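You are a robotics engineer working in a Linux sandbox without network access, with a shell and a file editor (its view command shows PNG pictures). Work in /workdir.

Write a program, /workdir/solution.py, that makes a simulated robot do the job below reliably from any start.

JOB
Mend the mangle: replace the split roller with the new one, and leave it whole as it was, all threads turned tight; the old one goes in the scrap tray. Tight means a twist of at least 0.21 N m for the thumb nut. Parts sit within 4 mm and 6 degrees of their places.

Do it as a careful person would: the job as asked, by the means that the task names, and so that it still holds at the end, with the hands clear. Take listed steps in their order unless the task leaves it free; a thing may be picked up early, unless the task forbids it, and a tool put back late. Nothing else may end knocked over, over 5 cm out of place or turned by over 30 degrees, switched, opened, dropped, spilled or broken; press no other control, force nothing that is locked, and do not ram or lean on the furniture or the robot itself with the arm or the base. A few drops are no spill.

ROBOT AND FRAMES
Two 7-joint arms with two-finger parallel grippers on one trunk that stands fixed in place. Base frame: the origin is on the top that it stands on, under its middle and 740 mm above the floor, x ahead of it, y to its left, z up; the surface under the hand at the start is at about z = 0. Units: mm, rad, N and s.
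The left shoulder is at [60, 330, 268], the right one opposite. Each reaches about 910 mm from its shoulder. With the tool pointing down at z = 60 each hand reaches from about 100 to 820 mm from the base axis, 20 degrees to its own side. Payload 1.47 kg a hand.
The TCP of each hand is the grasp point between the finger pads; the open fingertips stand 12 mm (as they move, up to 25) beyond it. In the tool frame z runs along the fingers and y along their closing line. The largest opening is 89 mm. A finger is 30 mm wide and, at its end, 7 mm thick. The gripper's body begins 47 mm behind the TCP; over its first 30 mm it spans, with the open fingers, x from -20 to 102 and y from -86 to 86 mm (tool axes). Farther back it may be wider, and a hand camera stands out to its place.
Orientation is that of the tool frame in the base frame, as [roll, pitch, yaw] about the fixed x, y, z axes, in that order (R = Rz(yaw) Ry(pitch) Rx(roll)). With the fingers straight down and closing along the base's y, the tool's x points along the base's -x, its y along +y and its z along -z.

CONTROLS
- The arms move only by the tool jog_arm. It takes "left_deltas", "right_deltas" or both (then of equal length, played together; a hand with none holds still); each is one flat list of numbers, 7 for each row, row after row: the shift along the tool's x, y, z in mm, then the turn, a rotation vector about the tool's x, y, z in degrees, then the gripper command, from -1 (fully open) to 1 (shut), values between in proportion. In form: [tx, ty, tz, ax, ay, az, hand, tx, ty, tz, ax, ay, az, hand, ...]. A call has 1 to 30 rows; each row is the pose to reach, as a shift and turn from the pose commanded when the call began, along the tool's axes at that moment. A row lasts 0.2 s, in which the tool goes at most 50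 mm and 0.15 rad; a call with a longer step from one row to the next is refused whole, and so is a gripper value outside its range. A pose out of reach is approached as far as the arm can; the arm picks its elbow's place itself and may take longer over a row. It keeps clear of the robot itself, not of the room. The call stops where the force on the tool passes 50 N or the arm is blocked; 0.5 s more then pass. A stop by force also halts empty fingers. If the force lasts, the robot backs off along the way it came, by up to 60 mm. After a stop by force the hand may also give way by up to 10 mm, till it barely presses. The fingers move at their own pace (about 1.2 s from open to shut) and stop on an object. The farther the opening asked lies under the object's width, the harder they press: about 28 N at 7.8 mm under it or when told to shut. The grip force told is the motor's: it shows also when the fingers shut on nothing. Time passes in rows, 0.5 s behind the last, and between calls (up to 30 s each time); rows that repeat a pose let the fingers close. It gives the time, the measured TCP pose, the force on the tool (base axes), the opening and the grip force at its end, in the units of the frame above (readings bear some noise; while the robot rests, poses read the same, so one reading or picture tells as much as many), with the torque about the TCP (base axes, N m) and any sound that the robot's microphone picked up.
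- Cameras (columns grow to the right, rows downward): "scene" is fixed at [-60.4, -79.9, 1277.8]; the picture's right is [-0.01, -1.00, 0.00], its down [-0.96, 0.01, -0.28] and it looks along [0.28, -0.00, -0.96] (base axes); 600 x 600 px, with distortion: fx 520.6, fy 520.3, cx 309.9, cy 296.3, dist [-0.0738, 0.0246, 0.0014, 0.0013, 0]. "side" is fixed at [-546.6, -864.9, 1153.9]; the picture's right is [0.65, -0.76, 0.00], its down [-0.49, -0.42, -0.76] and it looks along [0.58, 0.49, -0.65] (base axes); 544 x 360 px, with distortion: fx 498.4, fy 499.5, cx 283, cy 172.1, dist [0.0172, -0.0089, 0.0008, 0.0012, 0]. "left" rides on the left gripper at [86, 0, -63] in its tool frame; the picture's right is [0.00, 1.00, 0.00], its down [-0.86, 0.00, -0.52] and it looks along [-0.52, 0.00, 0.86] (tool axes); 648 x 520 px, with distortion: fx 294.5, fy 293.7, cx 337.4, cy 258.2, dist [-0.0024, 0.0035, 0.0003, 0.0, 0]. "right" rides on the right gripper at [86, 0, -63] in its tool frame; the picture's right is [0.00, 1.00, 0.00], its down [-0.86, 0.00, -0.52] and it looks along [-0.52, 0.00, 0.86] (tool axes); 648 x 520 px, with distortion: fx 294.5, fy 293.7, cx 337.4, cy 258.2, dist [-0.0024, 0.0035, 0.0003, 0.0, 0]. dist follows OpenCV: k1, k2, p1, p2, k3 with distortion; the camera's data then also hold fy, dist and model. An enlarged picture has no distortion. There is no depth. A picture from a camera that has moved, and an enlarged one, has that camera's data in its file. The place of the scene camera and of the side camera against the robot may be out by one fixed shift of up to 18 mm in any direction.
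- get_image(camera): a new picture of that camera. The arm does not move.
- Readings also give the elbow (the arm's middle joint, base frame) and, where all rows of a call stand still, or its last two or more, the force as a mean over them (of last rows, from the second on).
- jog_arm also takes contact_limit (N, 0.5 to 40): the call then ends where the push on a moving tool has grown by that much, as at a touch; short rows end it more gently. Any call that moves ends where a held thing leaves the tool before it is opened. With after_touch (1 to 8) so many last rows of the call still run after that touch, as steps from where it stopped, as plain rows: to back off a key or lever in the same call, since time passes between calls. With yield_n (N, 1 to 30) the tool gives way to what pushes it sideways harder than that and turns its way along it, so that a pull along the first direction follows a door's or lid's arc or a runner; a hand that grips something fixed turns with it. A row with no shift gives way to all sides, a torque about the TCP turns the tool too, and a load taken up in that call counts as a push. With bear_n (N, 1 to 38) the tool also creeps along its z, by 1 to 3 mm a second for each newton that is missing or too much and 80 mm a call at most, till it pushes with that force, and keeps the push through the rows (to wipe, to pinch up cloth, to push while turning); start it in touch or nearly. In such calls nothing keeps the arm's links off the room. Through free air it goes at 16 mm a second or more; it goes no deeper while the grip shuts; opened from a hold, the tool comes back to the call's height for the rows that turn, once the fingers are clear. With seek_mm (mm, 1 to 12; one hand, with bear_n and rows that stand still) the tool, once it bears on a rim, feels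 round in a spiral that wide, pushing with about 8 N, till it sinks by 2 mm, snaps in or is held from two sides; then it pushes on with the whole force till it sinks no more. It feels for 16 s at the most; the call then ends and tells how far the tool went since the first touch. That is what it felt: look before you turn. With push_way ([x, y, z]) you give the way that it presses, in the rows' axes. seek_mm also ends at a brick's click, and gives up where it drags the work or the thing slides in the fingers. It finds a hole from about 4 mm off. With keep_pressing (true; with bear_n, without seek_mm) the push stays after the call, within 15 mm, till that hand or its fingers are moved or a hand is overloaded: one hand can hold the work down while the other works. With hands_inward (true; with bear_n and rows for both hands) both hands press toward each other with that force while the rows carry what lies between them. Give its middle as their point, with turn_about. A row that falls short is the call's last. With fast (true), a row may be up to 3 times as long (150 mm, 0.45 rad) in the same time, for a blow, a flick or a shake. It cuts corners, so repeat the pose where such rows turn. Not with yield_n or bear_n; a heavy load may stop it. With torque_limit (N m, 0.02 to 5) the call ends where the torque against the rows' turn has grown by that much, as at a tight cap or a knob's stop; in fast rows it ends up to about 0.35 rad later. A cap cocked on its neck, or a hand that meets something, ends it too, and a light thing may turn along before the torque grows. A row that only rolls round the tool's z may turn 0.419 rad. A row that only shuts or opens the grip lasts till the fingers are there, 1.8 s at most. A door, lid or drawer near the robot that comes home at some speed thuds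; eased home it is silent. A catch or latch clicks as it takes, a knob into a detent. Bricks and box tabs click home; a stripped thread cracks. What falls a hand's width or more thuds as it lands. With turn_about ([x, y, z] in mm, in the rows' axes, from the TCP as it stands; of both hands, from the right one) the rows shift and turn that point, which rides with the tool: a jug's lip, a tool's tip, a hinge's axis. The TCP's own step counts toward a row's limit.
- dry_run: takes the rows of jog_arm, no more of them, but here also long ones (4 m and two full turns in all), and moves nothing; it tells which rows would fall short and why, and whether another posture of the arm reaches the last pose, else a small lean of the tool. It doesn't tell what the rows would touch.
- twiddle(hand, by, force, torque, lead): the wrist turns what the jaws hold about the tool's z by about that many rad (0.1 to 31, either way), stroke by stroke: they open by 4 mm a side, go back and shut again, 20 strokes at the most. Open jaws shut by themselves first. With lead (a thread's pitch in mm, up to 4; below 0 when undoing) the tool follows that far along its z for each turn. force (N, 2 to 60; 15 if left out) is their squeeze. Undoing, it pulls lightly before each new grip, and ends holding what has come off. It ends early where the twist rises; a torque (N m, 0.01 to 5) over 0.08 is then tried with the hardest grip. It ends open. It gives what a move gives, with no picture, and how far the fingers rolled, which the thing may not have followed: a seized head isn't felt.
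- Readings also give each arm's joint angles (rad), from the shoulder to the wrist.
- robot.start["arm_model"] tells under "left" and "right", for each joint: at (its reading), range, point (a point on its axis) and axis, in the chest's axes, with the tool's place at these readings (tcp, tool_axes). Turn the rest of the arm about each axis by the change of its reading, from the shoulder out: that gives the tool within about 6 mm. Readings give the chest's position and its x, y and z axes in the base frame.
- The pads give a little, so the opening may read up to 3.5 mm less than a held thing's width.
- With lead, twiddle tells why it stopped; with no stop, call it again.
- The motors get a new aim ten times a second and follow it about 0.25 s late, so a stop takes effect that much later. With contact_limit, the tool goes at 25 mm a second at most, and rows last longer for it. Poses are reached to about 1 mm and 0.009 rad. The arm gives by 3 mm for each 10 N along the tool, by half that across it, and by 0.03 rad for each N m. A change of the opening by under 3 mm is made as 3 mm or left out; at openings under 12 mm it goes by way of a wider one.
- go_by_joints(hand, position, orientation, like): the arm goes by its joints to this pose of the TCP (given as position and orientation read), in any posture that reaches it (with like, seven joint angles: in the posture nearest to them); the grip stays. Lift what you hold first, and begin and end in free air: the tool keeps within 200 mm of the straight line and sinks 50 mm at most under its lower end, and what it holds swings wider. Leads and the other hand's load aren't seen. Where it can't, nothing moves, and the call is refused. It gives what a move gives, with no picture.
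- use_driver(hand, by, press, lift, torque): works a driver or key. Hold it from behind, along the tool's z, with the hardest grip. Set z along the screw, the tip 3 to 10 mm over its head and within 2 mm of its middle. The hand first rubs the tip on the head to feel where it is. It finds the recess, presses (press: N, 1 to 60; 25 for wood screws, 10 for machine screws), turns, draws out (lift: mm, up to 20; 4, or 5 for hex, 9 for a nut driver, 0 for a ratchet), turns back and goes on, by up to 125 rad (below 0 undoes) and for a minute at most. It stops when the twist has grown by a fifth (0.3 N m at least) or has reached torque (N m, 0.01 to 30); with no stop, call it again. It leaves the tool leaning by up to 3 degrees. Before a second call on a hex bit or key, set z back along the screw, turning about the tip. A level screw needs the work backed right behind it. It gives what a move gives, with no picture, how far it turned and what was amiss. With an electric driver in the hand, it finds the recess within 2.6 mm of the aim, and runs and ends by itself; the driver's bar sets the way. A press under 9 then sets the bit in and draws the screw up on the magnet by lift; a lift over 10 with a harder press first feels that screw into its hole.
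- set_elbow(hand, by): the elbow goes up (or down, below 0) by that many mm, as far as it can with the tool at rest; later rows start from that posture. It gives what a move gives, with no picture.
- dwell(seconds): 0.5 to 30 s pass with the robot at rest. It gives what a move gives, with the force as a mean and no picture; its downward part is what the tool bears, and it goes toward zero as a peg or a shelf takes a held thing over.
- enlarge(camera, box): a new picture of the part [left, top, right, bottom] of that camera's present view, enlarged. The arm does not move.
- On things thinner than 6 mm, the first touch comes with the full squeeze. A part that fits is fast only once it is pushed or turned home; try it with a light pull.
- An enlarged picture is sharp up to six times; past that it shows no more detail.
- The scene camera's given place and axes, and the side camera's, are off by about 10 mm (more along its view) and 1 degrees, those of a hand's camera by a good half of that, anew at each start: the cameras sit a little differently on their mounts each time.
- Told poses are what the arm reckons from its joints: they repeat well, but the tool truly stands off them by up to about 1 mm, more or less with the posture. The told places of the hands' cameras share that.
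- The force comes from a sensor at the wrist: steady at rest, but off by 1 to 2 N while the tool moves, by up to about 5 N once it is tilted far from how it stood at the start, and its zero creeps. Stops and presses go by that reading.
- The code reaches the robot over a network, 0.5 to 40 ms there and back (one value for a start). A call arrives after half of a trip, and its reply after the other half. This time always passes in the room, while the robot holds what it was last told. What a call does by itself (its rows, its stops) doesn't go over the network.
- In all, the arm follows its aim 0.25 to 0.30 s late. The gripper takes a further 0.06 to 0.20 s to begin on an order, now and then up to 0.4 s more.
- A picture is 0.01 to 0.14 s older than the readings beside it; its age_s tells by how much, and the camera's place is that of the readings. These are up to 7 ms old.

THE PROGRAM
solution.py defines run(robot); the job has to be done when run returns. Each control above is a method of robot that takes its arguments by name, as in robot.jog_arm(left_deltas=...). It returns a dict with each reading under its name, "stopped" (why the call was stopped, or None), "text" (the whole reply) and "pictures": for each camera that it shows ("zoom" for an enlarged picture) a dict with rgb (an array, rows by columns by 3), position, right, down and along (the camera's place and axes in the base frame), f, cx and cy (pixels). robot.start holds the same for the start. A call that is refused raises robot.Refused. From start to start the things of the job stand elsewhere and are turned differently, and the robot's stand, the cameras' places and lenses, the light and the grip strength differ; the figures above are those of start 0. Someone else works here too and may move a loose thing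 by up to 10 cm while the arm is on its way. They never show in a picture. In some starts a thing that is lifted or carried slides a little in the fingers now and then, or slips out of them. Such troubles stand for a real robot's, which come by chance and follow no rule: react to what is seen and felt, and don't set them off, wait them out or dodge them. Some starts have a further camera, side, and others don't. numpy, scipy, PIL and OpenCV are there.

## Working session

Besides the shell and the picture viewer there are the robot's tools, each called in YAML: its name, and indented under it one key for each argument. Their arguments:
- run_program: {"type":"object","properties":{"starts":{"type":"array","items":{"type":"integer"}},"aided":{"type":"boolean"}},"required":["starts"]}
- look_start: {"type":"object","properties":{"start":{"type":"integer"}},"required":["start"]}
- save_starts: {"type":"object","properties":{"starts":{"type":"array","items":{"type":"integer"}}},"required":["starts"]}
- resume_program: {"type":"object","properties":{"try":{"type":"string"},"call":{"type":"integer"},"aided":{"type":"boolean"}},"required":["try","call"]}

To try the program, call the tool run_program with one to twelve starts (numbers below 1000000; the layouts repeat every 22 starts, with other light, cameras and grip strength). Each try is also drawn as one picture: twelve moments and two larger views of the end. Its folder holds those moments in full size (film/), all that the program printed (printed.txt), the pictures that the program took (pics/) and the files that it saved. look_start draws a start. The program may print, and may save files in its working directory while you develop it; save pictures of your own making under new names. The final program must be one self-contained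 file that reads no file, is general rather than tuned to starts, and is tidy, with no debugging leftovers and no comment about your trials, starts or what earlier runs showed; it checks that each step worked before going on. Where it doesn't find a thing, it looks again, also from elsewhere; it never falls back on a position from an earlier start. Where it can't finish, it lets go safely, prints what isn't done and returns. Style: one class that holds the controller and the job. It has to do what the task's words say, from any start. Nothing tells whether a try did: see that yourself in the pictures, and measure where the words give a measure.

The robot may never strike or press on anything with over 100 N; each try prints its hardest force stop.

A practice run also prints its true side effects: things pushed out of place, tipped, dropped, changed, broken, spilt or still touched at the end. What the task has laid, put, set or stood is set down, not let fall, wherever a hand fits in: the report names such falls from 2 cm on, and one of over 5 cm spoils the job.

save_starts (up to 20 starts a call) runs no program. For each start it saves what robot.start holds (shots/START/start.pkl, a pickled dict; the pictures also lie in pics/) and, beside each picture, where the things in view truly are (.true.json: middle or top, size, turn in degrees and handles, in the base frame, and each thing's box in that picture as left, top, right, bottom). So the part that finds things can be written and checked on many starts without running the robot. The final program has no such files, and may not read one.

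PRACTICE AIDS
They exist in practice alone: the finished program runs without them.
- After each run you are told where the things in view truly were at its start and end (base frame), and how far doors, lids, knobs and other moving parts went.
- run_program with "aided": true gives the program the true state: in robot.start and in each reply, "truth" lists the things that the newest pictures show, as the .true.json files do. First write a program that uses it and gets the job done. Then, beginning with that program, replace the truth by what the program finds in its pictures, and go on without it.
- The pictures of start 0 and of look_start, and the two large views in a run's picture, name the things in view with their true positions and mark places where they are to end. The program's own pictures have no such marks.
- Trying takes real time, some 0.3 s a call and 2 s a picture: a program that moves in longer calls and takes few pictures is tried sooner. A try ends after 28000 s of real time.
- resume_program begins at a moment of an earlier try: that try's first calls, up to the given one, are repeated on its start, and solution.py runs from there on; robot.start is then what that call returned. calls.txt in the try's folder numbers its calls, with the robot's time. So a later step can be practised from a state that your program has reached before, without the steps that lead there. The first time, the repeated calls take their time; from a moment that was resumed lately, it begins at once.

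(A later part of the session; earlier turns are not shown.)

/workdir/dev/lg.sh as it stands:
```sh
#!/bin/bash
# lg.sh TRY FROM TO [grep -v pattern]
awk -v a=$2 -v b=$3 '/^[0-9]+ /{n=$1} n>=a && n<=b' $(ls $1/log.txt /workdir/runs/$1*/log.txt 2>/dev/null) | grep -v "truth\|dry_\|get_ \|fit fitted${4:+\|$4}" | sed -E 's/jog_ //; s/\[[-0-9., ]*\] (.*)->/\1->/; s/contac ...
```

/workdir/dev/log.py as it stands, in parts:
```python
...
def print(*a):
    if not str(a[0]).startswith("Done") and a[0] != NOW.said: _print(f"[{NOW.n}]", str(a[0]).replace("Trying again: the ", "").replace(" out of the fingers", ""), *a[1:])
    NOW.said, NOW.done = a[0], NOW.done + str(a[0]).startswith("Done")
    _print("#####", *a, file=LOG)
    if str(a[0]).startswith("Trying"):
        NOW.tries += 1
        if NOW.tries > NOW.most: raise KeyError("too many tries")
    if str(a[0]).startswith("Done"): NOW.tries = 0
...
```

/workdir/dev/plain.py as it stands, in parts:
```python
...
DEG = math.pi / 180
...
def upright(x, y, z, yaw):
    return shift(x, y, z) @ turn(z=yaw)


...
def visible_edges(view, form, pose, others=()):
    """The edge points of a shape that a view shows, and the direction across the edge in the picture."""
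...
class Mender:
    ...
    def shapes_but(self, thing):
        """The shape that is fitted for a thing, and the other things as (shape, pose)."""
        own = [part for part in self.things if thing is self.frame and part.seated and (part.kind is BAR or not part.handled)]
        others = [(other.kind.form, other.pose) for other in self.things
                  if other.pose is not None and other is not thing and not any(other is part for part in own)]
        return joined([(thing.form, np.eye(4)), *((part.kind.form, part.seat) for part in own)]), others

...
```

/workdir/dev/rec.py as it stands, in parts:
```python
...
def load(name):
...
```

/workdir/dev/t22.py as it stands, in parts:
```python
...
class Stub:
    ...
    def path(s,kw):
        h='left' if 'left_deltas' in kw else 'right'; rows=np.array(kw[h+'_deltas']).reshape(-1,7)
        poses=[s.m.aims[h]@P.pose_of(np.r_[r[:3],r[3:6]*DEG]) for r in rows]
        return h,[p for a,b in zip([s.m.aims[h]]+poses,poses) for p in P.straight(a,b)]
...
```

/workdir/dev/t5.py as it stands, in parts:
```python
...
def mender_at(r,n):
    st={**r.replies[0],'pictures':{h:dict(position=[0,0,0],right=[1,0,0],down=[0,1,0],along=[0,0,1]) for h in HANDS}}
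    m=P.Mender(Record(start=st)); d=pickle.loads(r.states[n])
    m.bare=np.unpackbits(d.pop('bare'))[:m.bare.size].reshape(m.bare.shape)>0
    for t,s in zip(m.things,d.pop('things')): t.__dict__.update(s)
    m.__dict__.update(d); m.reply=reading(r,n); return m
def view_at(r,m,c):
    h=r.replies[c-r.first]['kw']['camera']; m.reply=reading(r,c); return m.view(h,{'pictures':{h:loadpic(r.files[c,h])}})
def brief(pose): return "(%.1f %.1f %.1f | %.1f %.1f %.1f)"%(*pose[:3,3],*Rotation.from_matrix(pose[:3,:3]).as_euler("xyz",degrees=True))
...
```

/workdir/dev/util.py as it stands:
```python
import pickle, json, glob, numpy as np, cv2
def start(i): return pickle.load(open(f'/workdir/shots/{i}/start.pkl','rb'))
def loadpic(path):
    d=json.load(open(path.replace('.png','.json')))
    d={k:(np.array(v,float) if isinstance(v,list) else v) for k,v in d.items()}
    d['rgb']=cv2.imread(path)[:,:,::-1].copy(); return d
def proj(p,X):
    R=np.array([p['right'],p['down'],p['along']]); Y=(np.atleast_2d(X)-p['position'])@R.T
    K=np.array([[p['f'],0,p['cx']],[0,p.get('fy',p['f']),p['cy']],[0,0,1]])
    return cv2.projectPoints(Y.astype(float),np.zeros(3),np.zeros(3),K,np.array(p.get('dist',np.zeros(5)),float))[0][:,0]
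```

```bash
cd /workdir && cat dev/rec.py | head -50; cat > /tmp/d2.py <<'E'
import sys; sys.path.insert(0,'/workdir/dev')
import warnings; warnings.simplefilter('ignore')
from t5 import *
r=load('039_start170')
ims=[]
for c in (168,171):
    m=mender_at(r,c-1); v=view_at(r,m,c)
    im=v.rgb.copy(); im=cv2.resize(im,None,fx=1.0,fy=1.0)
    fs=[f for f in r.fits if f['n']==c and f['name']=='TRAY']
    for f in fs: print(c,brief(f['guess']),'->',brief(f['pose']),'%.2f'%f['share'],f['count'],f['spread'])
    for pose,col in ((upright(143,45,0,85.3*DEG),(0,255,0)),(upright(144.6,68.2,0,85.3*DEG),(255,0,0))):
        e=P.visible_edges(v,m.tray.form,pose,m.shapes_but(m.tray)[1])
        for x in e.pixels: cv2.circle(im,(int(x[0]),int(x[1])),1,col,-1)
    ims.append(im)
cv2.imwrite('/workdir/pics/m.png',np.hstack(ims)[...,::-1])
E
python3 /tmp/d2.py
```

```text
import sys,pickle,glob,json,numpy as np,cv2
sys.path.insert(0,'/workdir/dev')
from plain import *
from util import loadpic
np.set_printoptions(precision=2,suppress=True,linewidth=200)
def load(name):
    d=glob.glob(f'/workdir/runs/{name}*')[0]; r=Record(**pickle.load(open(d+'/record.pkl','rb'))); r.dir=d
    first=r.replies[0].get('first',0)
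    files=sorted((f for f in glob.glob(d+'/pics/*.png') if not f.split('/')[-1].startswith('000')),key=lambda f:int(f.split('/')[-1].split('_')[0]))
    calls=[i+first for i,x in enumerate(r.replies) if x.get('name') in('get_image','enlarge')]
    files=files[len(files)-len(calls):]
    r.files={(c,r.replies[c-first]['kw']['camera']):f for c,f in zip(calls,files)}
    for h in HANDS: r.files[0,h]=f'{d}/pics/000_{h}.png'
    r.first=first
    return r
def tool_of(x,h):
    p=shift(*x[h+'_position']); p[:3,:3]=Rotation.from_euler('xyz',x[h+'_orientation']).as_matrix(); return p
def reading(r,c):
    c-=r.first
    while 'left_position' not in r.replies[c]: c-=1
    return r.replies[c]
def overlay(r,f,scale=1.5,crop=False,k=0):
    c,h,pose,px,out=f['views'][k]; v=view_of(loadpic(r.files[c,h]))
    im=cv2.resize(v.rgb,None,fx=scale,fy=scale,interpolation=cv2.INTER_CUBIC)
    for q,o in zip(px,out): cv2.circle(im,tuple(int(v) for v in np.rint(((q+0.5)*scale-0.5)*16)),12,(255,0,0) if o else (255,0,255),-1,cv2.LINE_AA,4)
    if crop and len(px):
        a=np.maximum((px.min(0)-25)*scale,0).astype(int); b=((px.max(0)+25)*scale).astype(int); im=im[a[1]:b[1],a[0]:b[0]].copy()
    cv2.putText(im,'%d %s %s %.2f n%d'%(c,f['name'],f['who'][-8:],f['share'],f['count']),(3,14),0,0.5,(255,255,0),1)
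    return im
def sheet(ims,cols,path='/workdir/pics/m.png'):
    h=max(i.shape[0] for i in ims); w=max(i.shape[1] for i in ims); ims=[np.pad(i,((0,h-i.shape[0]),(0,w-i.shape[1]),(0,0))) for i in ims]
    while len(ims)%cols: ims.append(ims[0]*0)
    cv2.imwrite(path,np.vstack([np.hstack(ims[i:i+cols]) for i in range(0,len(ims),cols)])[:,:,::-1])
if __name__=='__main__':
    r=load(sys.argv[1]); scale=float(sys.argv[2]); cols=int(sys.argv[3]); ims=[]
    for a in sys.argv[4:]:
        c,_,name=a.partition(':'); crop=name.endswith('+'); name=name.rstrip('+')
        fs=[f for f in r.fits if f['n']==int(c) and f['name'].startswith(name)]
        if fs:
            f=max(fs,key=lambda f:f['share']); ims+=[overlay(r,f,scale,crop,k) for k in range(len(f['views']))]
        else: ims.append(cv2.resize(loadpic([v for k,v in r.files.items() if k[0]==int(c)][0])['rgb'],None,fx=scale,fy=scale))
    sheet(ims,cols)
168 (140.7 47.9 0.0 | 0.0 0.0 85.4) -> (143.0 46.2 0.1 | -0.1 -0.0 85.2) 0.89 204 [8, 8, 2, 0.005, 0.005, 0.04]
168 (140.7 47.9 0.0 | 0.0 0.0 85.4) -> (143.1 46.2 0.1 | -0.0 -0.0 85.3) 0.89 204 [20, 20, 1.5, 0.003, 0.003, 0.08]
168 (143.1 46.2 0.1 | -0.0 -0.0 85.3) -> (143.1 46.2 0.2 | -0.1 -0.0 85.2) 0.89 204 [8, 8, 2, 0.005, 0.005, 0.04]
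168 (128.7 65.9 0.0 | 0.0 0.0 84.0) -> (144.6 68.2 -0.5 | -0.1 -0.0 85.3) 0.92 184 [8, 8, 2, 0.005, 0.005, 0.04]
168 (128.7 65.9 0.0 | 0.0 0.0 84.0) -> (143.0 46.2 0.0 | -0.0 -0.0 85.3) 0.89 204 [20, 20, 1.5, 0.003, 0.003, 0.08]
168 (143.0 46.2 0.0 | -0.0 -0.0 85.3) -> (143.1 46.2 0.2 | -0.1 -0.0 85.2) 0.89 204 [8, 8, 2, 0.005, 0.005, 0.04]
168 (128.7 173.9 0.0 | 0.0 0.0 90.0) -> (153.1 170.3 -0.3 | -0.1 0.0 85.3) 0.78 138 [8, 8, 2, 0.005, 0.005, 0.04]
168 (128.7 173.9 0.0 | 0.0 0.0 90.0) -> (151.6 148.5 0.1 | -0.0 0.0 85.3) 0.74 153 [20, 20, 1.5, 0.003, 0.003, 0.08]
168 (151.6 148.5 0.1 | -0.0 0.0 85.3) -> (151.6 148.1 0.3 | -0.1 0.0 85.2) 0.75 153 [8, 8, 2, 0.005, 0.005, 0.04]
168 (122.7 -42.1 0.0 | 0.0 0.0 90.0) -> (135.5 -42.1 -0.4 | -0.0 0.0 85.3) 0.90 146 [8, 8, 2, 0.005, 0.005, 0.04]
168 (122.7 -42.1 0.0 | 0.0 0.0 90.0) -> (134.4 -57.6 -0.1 | -0.0 0.0 85.2) 0.89 136 [20, 20, 1.5, 0.003, 0.003, 0.08]
168 (134.4 -57.6 -0.1 | -0.0 0.0 85.2) -> (134.3 -57.8 -0.2 | -0.0 0.0 85.2) 0.90 136 [8, 8, 2, 0.005, 0.005, 0.04]
171 (144.6 68.2 0.0 | 0.0 0.0 85.3) -> (145.0 65.4 0.2 | -0.1 -0.0 85.3) 0.83 206 [8, 8, 2, 0.005, 0.005, 0.04]
171 (144.6 68.2 0.0 | 0.0 0.0 85.3) -> (143.3 45.2 0.1 | -0.0 -0.0 85.3) 0.92 197 [20, 20, 1.5, 0.003, 0.003, 0.08]
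171 (143.3 45.2 0.1 | -0.0 -0.0 85.3) -> (143.3 44.8 0.1 | -0.1 -0.0 85.3) 0.91 197 [8, 8, 2, 0.005, 0.005, 0.04]
171 (126.6 44.2 0.0 | 0.0 0.0 90.0) -> (143.1 44.8 -0.3 | -0.1 0.0 85.3) 0.91 197 [8, 8, 2, 0.005, 0.005, 0.04]
171 (126.6 44.2 0.0 | 0.0 0.0 90.0) -> (143.3 45.2 0.0 | -0.0 0.0 85.3) 0.92 197 [20, 20, 1.5, 0.003, 0.003, 0.08]
171 (143.3 45.2 0.0 | -0.0 0.0 85.3) -> (143.3 44.8 0.1 | -0.1 -0.0 85.3) 0.91 197 [8, 8, 2, 0.005, 0.005, 0.04]
171 (138.6 152.2 0.0 | 0.0 0.0 84.0) -> (151.7 148.7 -0.1 | -0.1 -0.0 85.3) 0.70 168 [8, 8, 2, 0.005, 0.005, 0.04]
171 (138.6 152.2 0.0 | 0.0 0.0 84.0) -> (149.2 116.3 0.2 | -0.0 -0.0 85.3) 0.77 179 [20, 20, 1.5, 0.003, 0.003, 0.08]
171 (149.2 116.3 0.2 | -0.0 -0.0 85.3) -> (149.1 115.3 0.3 | -0.1 -0.0 85.3) 0.78 181 [8, 8, 2, 0.005, 0.005, 0.04]
```

View /workdir/pics/m.png

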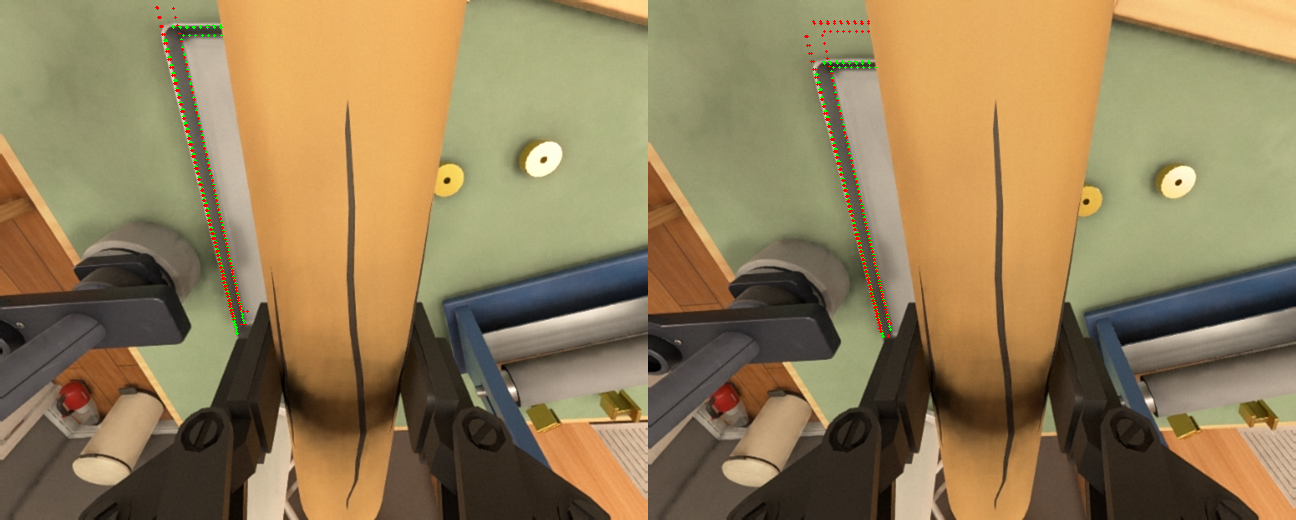

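```bash
cd /workdir && cat src/30_vision.py | sed -n 95,176p; for s in "160 238 250" "164 338 349" "165 190 202"; do set -- $s; echo == $1; W=190 dev/lg.sh 039_start$1 $2 $3 "fit measure"; done
```

```text
    return np.take_along_axis(offsets, best, 1), np.take_along_axis(peaks, best, 1)


def edge_slopes(view, edges, pivot):
    """How many pixels each edge point moves across its edge for a small shift and turn in the pivot's axes."""
    local = moved(inverse(view.pose), edges.points)
    focal = view.lens[[0, 1], [0, 1]] * edges.across / local[:, 2:]
    slope = np.c_[focal, -(focal * local[:, :2]).sum(1) / local[:, 2]] @ view.pose[:3, :3].T @ pivot[:3, :3]
    return np.c_[slope, np.cross(moved(inverse(pivot), edges.points), slope)]


def sweep_edges(views, form, pose, pivot, spread, others):
    """The shift and turn within about the spread that lays most edge points on edges of the pictures."""
    tables = []
    for view in views:
        edges = visible_edges(view, form, pose, others)
        if len(edges.index) >= 8:
            slopes = edge_slopes(view, edges, pivot) * spread
            reach = int(np.clip(2 * np.median(np.linalg.norm(slopes, axis=1)) + 3, 4, 70))
            strength = edge_profiles(view, edges, reach)
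            strength = strength / (strength + 0.5 * strength.max(1, keepdims=True) + 6) * (0.5 + edges.outline[:, None])
            every = 1 + len(slopes) // 300
            tables.append((slopes[::every], strength[::every].astype(np.float32), reach))
    random = np.random.default_rng(0)
    best = np.zeros((1, 6))
    for scale, count in ((0.8, 3000), (0.35, 1500), (0.15, 1000), (0.06, 600)) if tables else ():
        tries = np.r_[best, best[random.integers(len(best), size=count)] + random.normal(size=(count, 6)) * scale]
        score = -0.004 * (tries ** 2).sum(1)
        for slopes, strength, reach in tables:
            soft = cv2.GaussianBlur(strength, (0, 1), max(0.5, 0.16 * scale * reach))
            soft -= soft.mean(1, keepdims=True)
            soft[:, [0, -1]] = 0
            columns = np.clip(np.rint(tries @ slopes.T).astype(int) + reach, 0, 2 * reach)
            score += soft[np.arange(len(slopes)), columns].mean(1) / len(tables)
        best = tries[np.argsort(-score)[:max(1, count // 100)]]
    return best[0] * spread


def fit_pose(views, form, pose, spread, pivot=None, others=(), sweep=True):
    """Lay a shape on the edges in the views. The spread tells how far the pose may be off, as a shift along and a
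    turn about the axes of the pivot. Gives the pose, the share of the outline that lies on edges, how many points
    of the outline are in sight, and the information matrix of the fit."""
    pivot = shift(*pose[:3, 3]) if pivot is None else pivot
    spread = np.asarray(spread, float) + 1e-6
    inner = inverse(pivot) @ pose
    six = sweep_edges(views, form, pose, pivot, spread, others) if sweep else np.zeros(6)
    fit = Record(pose=pose, share=0.0, count=0, information=np.eye(6) * 1e-9, places=np.zeros((0, 3)), hits=np.zeros(0))
    for width in (3.0, 2.0, 1.2, 0.8, 0.8):
        pose = pivot @ pose_of(six) @ inner
        rows = []
        for number, view in enumerate(views):
            edges = visible_edges(view, form, pose, others)
            if len(edges.index):
                rows.append((edge_slopes(view, edges, pivot @ shift(*six[:3])), edges.outline,
                             np.c_[edges.pixels, np.full(len(edges.index), 100 * number)],
                             *edge_peaks(edge_profiles(view, edges, int(2.5 * width) + 2))))
        if not rows:
            return fit
        slopes, outline, places, offsets, strengths = (np.concatenate(column) for column in zip(*rows))
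        trust = np.clip((strengths - 2) / 8, 0, 1) * np.sqrt(strengths / (strengths.max(1, keepdims=True) + 1e-6))
        step = np.zeros(6)
        for _ in range(4):
            weights = trust * np.exp(-0.5 * ((offsets - (slopes @ step)[:, None]) / width) ** 2)
            pick = weights.argmax(1)[:, None]
            miss = np.take_along_axis(offsets, pick, 1)[:, 0]
            weight = np.take_along_axis(weights, pick, 1)[:, 0] * np.where(outline, 1.0, 0.4)
            information = slopes.T @ (slopes * weight[:, None]) * 0.5
            step = np.linalg.solve(information + np.diag(spread ** -2.0), slopes.T @ (weight * miss) * 0.5 - six / spread ** 2)
        six = six_of(shift(*(six + step)[:3]) @ turn(*step[3:]) @ turn(*six[3:]))
        hits = ((np.abs(offsets - (slopes @ step)[:, None]) < 1.0) & (strengths > 4)).any(1)
        fit = Record(pose=pivot @ pose_of(six) @ inner, share=hits[outline].sum() / max(1, outline.sum()),
                     count=int(outline.sum()), information=information, places=places, hits=hits)
    return fit


def outdoes(fit, rival, margin):
    """Whether a fit is better than a rival by a margin, judged only by the edge points in which the two differ."""
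    apart = np.linalg.norm(fit.places[:, None] - rival.places, axis=2) > 2.5
    own, other = fit.hits[apart.all(1)], rival.hits[apart.all(0)]
    return (own.sum() + 0.6) / (len(own) + 4) > (other.sum() + 0.6) / (len(other) + 4) + margin


== 160
239 t428 R approach>go 9r -> [425.2,132.3,137.1] (-0.1 0.2 109.7) F[-0.3,-0.3,-0.2] T[0.06,-0.05,0.01] w41.6 
 find first bearing block True 150 [240] (425.5 131.1 0.0 | 0.0 0.0 19.3) was (424.0 132.0 0.0 | 0.0 0.0 19.7) shares [0.89,0.76,0.75]
242 t429 R take>move 2r -> [426.2,131.4,102.5] (-0.0 0.2 109.2) F[-0.4,-0.3,-0.1] T[0.05,-0.08,0.02] w41.6 
243 t431 R take>move 10r {'cl': 5} -> [425.4,131.1,55.8] (-0.0 0.2 109.2) F[-0.5,-0.4,-0.4] T[0.07,-0.08,0.01] w41.6 
 fit has_stayed BLOCK [244] (421.7 130.4 0.2 | -0.1 -0.4 19.3) moved [-3.79 0.57 0.15] [-0.08 -0.4 -0.01] share 0.07 n 192
 find first bearing block True 150 [244] (459.8 107.9 14.9 | -90.0 0.0 -54.0) was (425.5 131.1 0.0 | 0.0 0.0 19.3) shares [0.63,0.62,0.55]
##### Trying again: the first bearing block isn't between the fingers.
245 t435 cpu2.6 R back_off>grip 1r -> [425.5,131.3,56.1] (-0.1 0.2 109.2) F[-0.51,-0.39,-0.38] T[0.07,-0.08,0.01] w41.6 
247 t436 R bring>back_off 3r -> [425.3,131.1,130.6] (-0.1 0.2 109.2) F[-0.4,-0.3,-0.7] T[0.05,-0.07,0.02] w41.6 
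249 t447 R step_aside>go 30r -> [248.8,-581.1,447.3] (-0.2 0.2 -100.1) F[-0.1,-0.5,-0.4] T[0.07,-0.02,0.01] w41.6 
250 t448 R step_aside>go 1r -> [249.7,-580.0,449.4] (-0.2 0.2 -100.0) F[-0.4,-0.4,-0.5] T[0.07,-0.07,0.01] w41.6 
== 164
338 t617 R approach>go 10r -> [400.6,84.5,108.0] (-0.1 0.1 -157.7) F[-0.9,0.6,0.6] T[-0.1,-0.14,0.0] w42.4 
 find first thumb nut True 150 [339] (399.8 83.5 0.0 | 0.0 0.0 172.5) was (400.0 84.0 0.0 | 0.0 0.0 172.2) shares [0.9,0.89,0.33]
341 t618 R take>move 2r -> [400.0,84.7,65.6] (-0.1 0.1 -157.8) F[-1.0,0.8,0.8] T[-0.12,-0.15,0.0] w42.4 
342 t621 R take>move 8r {'cl': 5} -> [399.6,83.6,28.0] (-0.1 0.1 -157.8) F[-0.6,0.8,0.6] T[-0.13,-0.09,0.0] w42.4 
 fit has_stayed NUT [343] (398.0 85.8 0.2 | 0.1 0.1 172.5) moved [ 2.03 -2.09 0.22] [0.08 0.06 0.01] share 0.08 n 84
 find first thumb nut False 150 [343] was (399.8 83.5 0.0 | 0.0 0.0 172.5) shares [0.96,0.93,0.79]
##### Trying again: the first thumb nut isn't between the fingers.
344 t622 cpu0.8 R back_off>grip 1r -> [399.6,83.5,28.4] (-0.1 0.1 -157.8) F[-0.5,0.76,0.52] T[-0.12,-0.08,0.0] w42.4 
346 t623 R bring>back_off 3r -> [399.8,83.4,103.4] (-0.1 0.2 -157.8) F[-0.7,0.3,0.5] T[-0.05,-0.12,-0.01] w42.4 
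348 t625 R approach>go 3r -> [399.7,83.3,108.2] (-0.1 0.1 -157.8) F[-0.7,0.3,0.3] T[-0.04,-0.1,-0.02] w42.4 
 find first thumb nut True 150 [349] (411.8 151.0 0.0 | 0.0 0.0 3.1) was (399.8 83.5 0.0 | 0.0 0.0 172.5) shares [0.95,0.53,0.0]
== 165
191 t374 L approach>go 8r -> [327.9,-156.5,135.7] (0.0 0.0 124.6) F[0.0,-0.2,-0.2] T[0.03,-0.01,0.01] w41.0 
 find second bearing block True 150 [192] (328.7 -157.4 0.0 | 0.0 0.0 -144.7) was (328.0 -156.0 0.0 | 0.0 0.0 -145.1) shares [0.82,0.78,0.77]
194 t375 L take>move 2r -> [328.2,-156.7,102.3] (0.0 0.0 125.1) F[0.0,0.0,0.2] T[0.01,0.0,0.0] w41.0 
195 t378 L take>move 10r {'cl': 5} -> [329.0,-156.7,56.0] (0.0 0.0 125.1) F[0.0,0.1,0.0] T[-0.01,-0.01,0.01] w41.0 
 fit has_stayed BLOCK [196] (329.6 -161.3 2.2 | -0.2 0.3 -145.2) moved [1.58 3.76 2.23] [-0.21 0.29 -0.52] share 0.07 n 191
 find second bearing block False 150 [196] was (328.7 -157.4 0.0 | 0.0 0.0 -144.7) shares [0.55,0.51,0.46]
##### Trying again: the second bearing block isn't between the fingers.
197 t381 cpu2.7 L back_off>grip 1r -> [329.0,-156.6,55.8] (0.0 0.0 125.1) F[-0.1,-0.1,0.12] T[0.02,-0.02,0.01] w41.0 
199 t382 L bring>back_off 3r -> [329.5,-157.0,131.3] (0.0 0.1 125.1) F[0.4,-0.1,-0.3] T[0.0,0.06,0.0] w41.0 
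201 t384 L approach>go 3r -> [328.5,-157.5,135.6] (0.0 0.0 125.1) F[-0.3,0.0,-0.2] T[-0.01,-0.04,0.01] w41.0 
 find second bearing block True 150 [202] (399.1 -152.4 0.0 | 0.0 0.0 -146.9) was (328.7 -157.4 0.0 | 0.0 0.0 -144.7) shares [0.95,0.71,0.0]
```

```bash
cd /workdir && W=190 dev/lg.sh 039_start160 250 285 "fit measure" | head -60; W=190 dev/lg.sh 039_start163 118 200 "fit measure\|mangle (" | head -120
```

```text
250 t448 R step_aside>go 1r -> [249.7,-580.0,449.4] (-0.2 0.2 -100.0) F[-0.4,-0.4,-0.5] T[0.07,-0.07,0.01] w41.6 
252 t455 L approach>go 30r -> [499.9,255.2,327.4] (-0.4 -36.6 -97.3) F[-0.4,-0.1,-0.2] T[0.0,-0.03,0.04] w41.2 
253 t457 L approach>go 8r -> [495.8,134.0,112.1] (-0.4 -45.1 -144.0) F[-0.7,-0.4,-0.3] T[0.01,-0.05,0.03] w41.2 
 find first bearing block True 150 [254] (464.3 105.5 14.9 | -90.0 0.0 -54.9) was (459.8 107.9 14.9 | -90.0 0.0 -54.0) shares [0.82,0.81,0.76]
256 t461 L take>move 2r -> [501.8,131.5,78.9] (-0.3 -45.1 -145.0) F[-0.3,-0.3,-0.5] T[0.0,0.0,0.01] w41.2 
257 t463 L take>move 10r {'cl': 5} -> [501.4,131.4,32.6] (-0.0 -45.0 -145.2) F[0.0,-0.1,-0.6] T[-0.04,0.03,0.01] w41.2 
 fit has_stayed BLOCK [258] (463.8 105.6 13.4 | -90.4 0.3 -54.4) moved [-0.35 1.47 -0.39] [-0.38 -0.5 0.25] share 0.73 n 166
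259 t465 L take>grip 1r -> [501.1,131.4,32.3] (0.2 -45.0 -145.3) F[-0.55,-0.51,-0.24] T[0.01,-0.02,0.04] w29.2 
260 t466 L rise>move 3r -> [500.8,132.1,91.9] (0.1 -45.0 -145.2) F[-0.6,-0.7,-1.8] T[0.05,-0.04,-0.01] w29.2 
262 t471 L carry>go 19r -> [406.5,134.9,105.9] (0.1 45.0 169.7) F[-0.5,-0.4,-1.4] T[0.09,0.0,0.03] w29.2 
 fit is_flipped BLOCK [263] (424.7 131.6 60.5 | 0.0 0.1 79.4) moved [ 0. -0. 0.] [ 0. 0. -0.] share 0.62 n 124
 fit is_flipped BLOCK [263] (424.7 131.6 60.5 | -0.0 -0.1 -100.6) moved [-0. 0. -0.] [-0. -0. -0.] share 0.94 n 121
264 t472 L set_down>move 3r -> [405.7,135.0,57.4] (0.1 45.0 169.9) F[-0.7,-0.7,-1.8] T[0.12,-0.06,0.06] w29.2 
265 t474 L set_down>lower 11r {'cl': 3} -> [407.0,135.0,45.4] (0.1 45.0 169.8) F[-0.7,-0.5,-0.3] T[0.1,-0.04,0.05] w29.2 STOP 9 
266 t475 L withdraw>grip 1r -> [406.1,135.6,45.3] (0.1 45.0 169.8) F[-0.5,-0.54,-0.31] T[0.09,-0.04,0.04] w40.8 
267 t476 L withdraw>move 3r -> [405.4,135.6,125.4] (-0.2 45.0 169.7) F[-0.5,-0.3,-0.1] T[0.08,-0.02,0.01] w40.8 
269 t479 L approach>go 9r -> [423.5,131.8,136.2] (-0.1 -0.2 170.0) F[-0.6,-0.7,-0.3] T[0.12,-0.08,0.0] w40.8 
 find first bearing block True 150 [270] (423.6 132.2 0.0 | 0.0 0.0 -101.5) was (424.0 132.0 0.0 | 0.0 0.0 -100.3) shares [0.82,0.79,0.73]
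272 t483 L take>move 2r -> [423.5,132.0,101.6] (-0.1 -0.2 168.7) F[-0.5,-0.2,-0.3] T[0.04,-0.06,0.0] w40.8 
273 t485 L take>move 10r {'cl': 5} -> [423.8,132.8,56.1] (-0.1 -0.1 168.7) F[-0.4,-0.6,-0.1] T[0.09,-0.05,0.01] w40.8 
 fit has_stayed BLOCK [274] (424.8 131.9 -1.0 | -0.5 -0.5 -100.6) moved [ 0.04 1.24 -0.96] [-0.46 -0.51 0.86] share 0.82 n 192
275 t487 L take>grip 1r -> [423.8,132.6,56.3] (-0.1 -0.1 168.7) F[-0.43,-0.61,0.01] T[0.1,-0.03,0.01] w29.2 
276 t488 L rise>move 4r -> [423.0,132.2,115.8] (-0.1 0.1 168.7) F[-0.8,-0.1,-1.9] T[0.04,-0.1,0.0] w29.2 
278 t492 L carry>go 17r -> [508.1,-35.7,309.5] (0.2 0.1 -70.3) F[-0.7,-0.2,-1.8] T[0.05,-0.08,0.01] w29.2 
 fit is_flipped BLOCK [279] (507.8 -34.4 252.6 | -0.0 0.2 -160.4) moved [-0. -0. 0.] [ 0. -0. 0.] share 0.74 n 121
 fit is_flipped BLOCK [279] (507.8 -34.4 252.6 | 0.0 -0.2 19.6) moved [-0. 0. -0.] [-0. -0. -0.] share 0.84 n 123
 mangle (395.4 -75.8 0.0 | 0.0 0.0 19.7) seen True mount [-6.17 1.79 1.02] [ 0.25 -0.28 -0.36]
280 t493 L feel_in>move 1r -> [508.6,-36.5,311.5] (0.2 0.1 -70.3) F[-0.6,-0.4,-1.7] T[0.06,-0.08,-0.01] w29.2 
281 t495 L feel_in>move 4r -> [508.2,-36.7,262.0] (0.2 0.1 -70.3) F[-0.7,-0.7,-1.3] T[0.12,-0.1,0.01] w29.2 
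282 t500 L feel_in>lower 28r {'cl': 4} -> [508.5,-36.3,200.5] (0.2 0.1 -70.3) F[-0.9,0.2,-1.7] T[0.11,-0.04,0.0] w29.2 STOP 22
283 t500 L feel_in>move 1r -> [508.4,-36.3,201.1] (-0.0 0.0 -70.1) F[-0.5,-0.1,-1.8] T[0.09,-0.05,-0.01] w29.2 
284 t503 L feel_in>lower 10r {'cl': 8} -> [508.9,-36.2,190.8] (-0.1 0.0 -70.1) F[-0.7,-0.3,0.2] T[0.1,-0.05,0.0] w29.2 STOP 10
285 t504 L withdraw>grip 1r -> [508.8,-36.1,190.7] (-0.1 0.0 -70.1) F[-0.57,-0.44,-0.12] T[0.1,-0.08,0.0] w40.8 
118 t256 R take>move 2r -> [157.3,83.4,235.8] (-0.0 0.2 9.3) F[0.0,-0.1,0.5] T[0.03,0.01,0.0] w41.5 
119 t259 R take>move 10r {'cl': 5} -> [156.9,83.5,189.8] (-0.0 0.2 9.2) F[-0.4,-0.1,0.4] T[0.01,-0.06,0.02] w41.3 
120 t260 R take>grip 1r -> [156.9,83.4,189.7] (-0.0 0.2 9.2) F[-0.39,-0.32,0.49] T[0.0,-0.04,0.02] w29.3 
121 t262 R rise>move 15r {'cl': 9.3} -> [157.7,84.1,239.9] (0.1 0.1 9.3) F[-0.1,-0.2,0.3] T[0.02,0.0,0.0] w0.0 STOP 11 (right hand): the held thing left the tool; the commanded pose is now t
##### Trying again: the first bearing block has slipped out of the fingers.
122 t264 R back_off>grip 1r -> [157.6,84.1,240.2] (0.1 0.1 9.2) F[-0.31,-0.05,0.35] T[0.0,-0.01,0.0] w40.3 
124 t265 R bring>back_off 3r -> [157.4,83.8,315.0] (0.2 0.1 9.2) F[0.0,-0.5,0.2] T[0.06,0.01,-0.01] w40.3 
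126 t267 R look_at>go 4r -> [233.3,83.2,339.6] (0.2 0.1 -0.2) F[0.0,0.0,-0.1] T[0.0,0.0,0.0] w40.3 
 fit recover BLOCK [127] (157.3 82.2 136.9 | -180.0 0.0 99.2) moved [-1.07 -0.14 0. ] [ 0. -0.01 0.1 ] share 0.47 n 38
 fit sits BLOCK [127] (157.5 84.2 133.6 | 0.0 0.0 99.5) moved [ 0.82 -0.35 -0.31] [ 0.01 -0.01 0.19] share 0.67 n 154
 fit sits BLOCK [127] (155.1 85.9 130.2 | -0.3 -1.7 98.7) moved [ 2.92 1.75 -3.71] [-0.31 -1.72 -0.64] share 0.78 n 117
129 t269 R approach>go 5r -> [157.1,83.5,269.8] (-0.2 0.0 9.3) F[0.0,0.0,0.5] T[0.0,0.01,0.0] w40.3 
132 t270 R take>move 2r -> [157.2,83.0,236.4] (-0.2 0.0 9.2) F[-0.4,-0.2,0.4] T[0.01,-0.04,0.01] w40.3 
133 t273 R take>move 10r {'cl': 5} -> [157.3,83.3,190.0] (-0.2 0.0 9.2) F[0.0,-0.4,0.4] T[0.04,0.01,0.01] w40.3 
134 t274 R take>grip 1r -> [157.3,83.3,190.1] (-0.2 0.0 9.2) F[0.05,-0.24,0.68] T[0.01,0.0,0.01] w29.3 
135 t277 R rise>move 15r {'cl': 9.3} -> [157.5,83.2,257.8] (-0.1 0.0 9.2) F[-0.2,-0.4,0.3] T[0.04,-0.02,0.0] w0.0 STOP 15 (right hand): the held thing left the tool; the commanded pose is no
##### Trying again: the first bearing block has slipped out of the fingers.
136 t279 R back_off>grip 1r -> [157.6,83.4,257.5] (-0.1 0.0 9.2) F[-0.24,-0.19,0.54] T[0.04,-0.03,-0.01] w40.8 
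138 t280 R bring>back_off 3r -> [157.4,83.3,333.4] (0.0 -0.1 9.2) F[-0.2,0.2,0.3] T[-0.04,-0.03,0.0] w40.8 
140 t282 R look_at>go 4r -> [233.0,83.9,339.7] (-0.1 0.0 0.1) F[-0.4,-0.2,0.3] T[0.04,-0.05,0.0] w40.8 
 fit recover BLOCK [141] (157.1 82.3 137.0 | -180.0 0.0 99.2) moved [-0.89 -0.31 -0.02] [0. 0. 0.11] share 0.59 n 37
 fit sits BLOCK [141] (157.3 84.6 133.5 | 0.0 -0.0 98.5) moved [ 1.38 -0.27 -0.39] [ 0. -0.06 -0.81] share 0.85 n 141
 fit sits BLOCK [141] (155.4 85.7 130.4 | -0.2 -1.5 98.6) moved [ 2.78 1.45 -3.56] [-0.21 -1.48 -0.74] share 0.89 n 118
143 t284 R approach>go 5r -> [156.5,83.5,269.5] (-0.2 0.0 9.3) F[-0.3,-0.4,0.2] T[0.07,-0.03,0.0] w40.8 
146 t285 R take>move 2r -> [157.3,83.3,236.4] (-0.2 0.0 9.3) F[0.0,0.2,-0.4] T[-0.03,-0.02,-0.01] w40.8 
147 t288 R take>move 10r {'cl': 5} -> [157.4,83.2,190.1] (-0.2 0.0 9.2) F[0.1,-0.1,0.2] T[0.02,0.02,0.0] w40.8 
148 t289 R take>grip 1r -> [157.4,83.3,190.2] (-0.2 0.0 9.3) F[0.18,0.15,0.42] T[0.03,0.03,0.01] w29.5 
149 t292 R rise>move 15r {'cl': 9.3} -> [157.2,83.3,244.5] (-0.2 0.0 9.3) F[0.0,-0.6,-0.2] T[0.08,0.01,0.0] w0.0 STOP 12 (right hand): the held thing left the tool; the commanded pose is now
##### Trying again: the first bearing block has slipped out of the fingers.
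150 t293 R back_off>grip 1r -> [157.3,83.3,244.5] (-0.2 0.0 9.2) F[-0.07,-0.48,-0.17] T[0.08,0.03,0.0] w40.8 
152 t294 R bring>back_off 3r -> [157.3,82.8,319.4] (-0.2 0.0 9.2) F[-0.1,-0.2,0.0] T[0.04,-0.01,-0.01] w40.8 
154 t296 R look_at>go 4r -> [232.8,83.0,340.1] (-0.1 0.0 -0.1) F[0.2,-0.5,0.5] T[0.07,0.03,0.0] w40.8 
 fit recover BLOCK [155] (157.5 81.7 136.9 | -179.9 0.1 99.2) moved [-1.61 -0.02 0.02] [-0. -0.02 0.14] share 0.58 n 36
 fit sits BLOCK [155] (156.9 84.2 133.7 | 0.0 -0.0 99.3) moved [ 0.95 0.15 -0.26] [-0. -0.07 -0.02] share 0.78 n 155
 fit sits BLOCK [155] (155.8 85.2 131.8 | -0.2 -1.4 99.1) moved [ 2.16 1.09 -2.16] [-0.28 -1.49 -0.22] share 0.83 n 138
157 t298 R approach>go 5r -> [156.4,83.2,270.0] (0.0 -0.2 9.5) F[-0.1,0.0,0.1] T[0.0,0.0,0.01] w40.8 
160 t300 R take>move 2r -> [157.0,84.0,235.7] (-0.0 0.0 9.5) F[-0.3,-0.2,0.3] T[0.03,-0.03,0.0] w40.8 
161 t302 R take>move 10r {'cl': 5} -> [157.6,83.9,189.9] (-0.0 -0.1 9.5) F[-0.2,-0.3,0.2] T[0.04,-0.02,0.01] w40.8 
162 t304 R take>grip 1r -> [157.5,83.7,189.9] (-0.1 -0.1 9.5) F[-0.22,-0.63,0.32] T[-0.01,-0.05,0.01] w29.5 
163 t307 R rise>move 15r {'cl': 9.3} -> [157.5,83.4,263.6] (-0.0 -0.1 9.4) F[0.2,-0.2,-1.4] T[0.02,0.04,0.01] w29.5 
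164 t308 R rise>move 2r -> [158.3,82.9,309.5] (-0.0 0.0 9.4) F[0.2,-0.4,-1.0] T[0.05,0.02,0.0] w29.5 
166 t311 R carry>go 9r -> [375.3,11.2,115.3] (0.1 0.1 9.3) F[-0.3,-0.4,-0.9] T[0.05,-0.03,0.01] w29.5 
 fit is_flipped BLOCK [167] (374.3 11.6 59.5 | -0.1 0.7 -80.3) moved [-0. -0. 0.] [0. 0. 0.] share 0.65 n 121
 fit is_flipped BLOCK [167] (374.3 11.6 59.5 | 0.1 -0.7 99.7) moved [0. 0. 0.] [-0. -0. 0.] share 0.72 n 122
168 t313 R set_down>move 3r -> [376.9,12.3,67.7] (-0.6 0.2 8.8) F[0.1,-0.3,-1.2] T[0.05,0.03,0.0] w29.5 
169 t315 R set_down>lower 12r {'cl': 3} -> [376.7,12.7,55.6] (-0.6 0.2 8.8) F[-0.2,-0.3,0.5] T[0.0,-0.01,0.02] w29.5 STOP 10
170 t316 R withdraw>grip 1r -> [376.7,12.7,55.5] (-0.6 0.2 8.8) F[-0.12,-0.17,0.61] T[0.03,0.01,0.02] w41.5 
171 t318 R withdraw>move 3r -> [376.0,13.4,135.9] (-0.5 0.2 8.8) F[0.2,-0.2,0.2] T[0.04,0.05,0.01] w41.5 
##### Done: take off the first bearing block.
173 t321 R approach>go 11r -> [196.7,-154.1,269.6] (-0.0 0.0 9.4) F[0.1,-0.2,0.4] T[0.03,0.01,0.0] w41.5 
176 t322 R take>move 2r -> [195.7,-153.4,235.5] (-0.1 -0.1 9.4) F[-0.1,-0.5,0.4] T[0.08,0.0,0.0] w41.5 
177 t325 R take>move 10r {'cl': 5} -> [196.2,-153.1,190.0] (-0.0 0.0 9.4) F[-0.3,-0.3,0.6] T[0.05,-0.04,0.01] w41.5 
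178 t326 R take>grip 1r -> [196.2,-153.1,190.0] (-0.0 0.0 9.4) F[-0.34,-0.5,0.8] T[0.03,-0.05,0.01] w29.3 
179 t330 R rise>move 15r {'cl': 9.3} -> [196.0,-153.3,262.8] (-0.0 0.0 9.3) F[-0.1,-0.1,-0.9] T[0.01,-0.03,0.0] w29.3 
180 t330 R rise>move 2r -> [196.3,-153.4,310.0] (-0.0 0.0 9.3) F[-0.4,0.2,-1.1] T[-0.01,-0.07,0.0] w29.3 
182 t334 R carry>go 10r -> [375.8,-179.4,116.0] (0.2 0.2 -50.8) F[-0.2,-0.2,-1.1] T[0.04,-0.05,0.0] w29.3 
 fit is_flipped BLOCK [183] (375.4 -178.6 59.7 | 0.1 -0.0 39.1) moved [-0. 0. 0.] [-0. -0. -0.] share 0.72 n 121
 fit is_flipped BLOCK [183] (375.4 -178.6 59.7 | -0.1 0.0 -140.9) moved [-0. -0. -0.] [ 0. -0. -0.] share 0.82 n 121
184 t335 R set_down>move 3r -> [376.9,-181.1,68.7] (0.2 0.2 -50.7) F[-0.4,-0.2,-0.6] T[0.03,-0.06,0.0] w29.3 
185 t338 R set_down>lower 11r {'cl': 3} -> [376.9,-180.8,55.8] (0.2 0.2 -50.7) F[-0.8,-0.4,0.6] T[0.05,-0.1,0.0] w29.3 STOP 10
186 t339 R withdraw>grip 1r -> [376.9,-180.8,55.7] (0.2 0.2 -50.7) F[-0.68,-0.27,0.38] T[0.02,-0.09,0.0] w40.8 
187 t340 R withdraw>move 3r -> [376.2,-180.6,136.5] (0.2 0.0 -50.3) F[0.5,-0.3,0.2] T[0.06,0.06,0.0] w40.8 
##### Done: take off the second bearing block.
189 t344 R step_aside>go 16r -> [250.4,-578.7,451.0] (0.2 -0.1 -99.5) F[-0.3,-0.2,-0.3] T[0.03,-0.04,-0.01] w40.8 
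191 t350 L approach>go 24r -> [177.0,-35.6,220.3] (0.1 0.3 -80.7) F[0.0,-0.1,0.0] T[0.0,0.01,0.01] w55.9 
194 t351 L take>move 2r -> [176.6,-34.5,188.7] (0.0 0.3 -80.6) F[-0.1,-0.2,-0.2] T[0.01,-0.01,0.01] w55.9 
195 t353 L take>move 10r {'cl': 5} -> [176.7,-34.9,140.7] (0.1 0.2 -80.6) F[0.1,0.1,-0.3] T[-0.03,0.02,0.02] w55.9 
196 t355 L take>grip 1r -> [176.7,-34.9,140.8] (0.0 0.1 -80.6) F[-0.11,-0.59,0.29] T[0.2,0.07,0.07] w43.7 
197 t359 L rise>move 17r {'cl': 14.0} -> [176.9,-34.0,224.9] (-0.1 -0.2 -80.6) F[0.0,-0.3,-5.6] T[0.03,0.0,0.0] w43.7 
198 t360 L rise>move 3r -> [176.9,-34.2,287.4] (-0.1 -0.2 -80.6) F[0.3,-0.2,-5.8] T[0.02,0.04,0.01] w43.7 
200 t364 L carry>go 13r -> [335.2,266.4,228.0] (-0.3 -0.1 4.6) F[-0.2,0.0,-5.8] T[-0.02,-0.03,0.0] w43.7 
```

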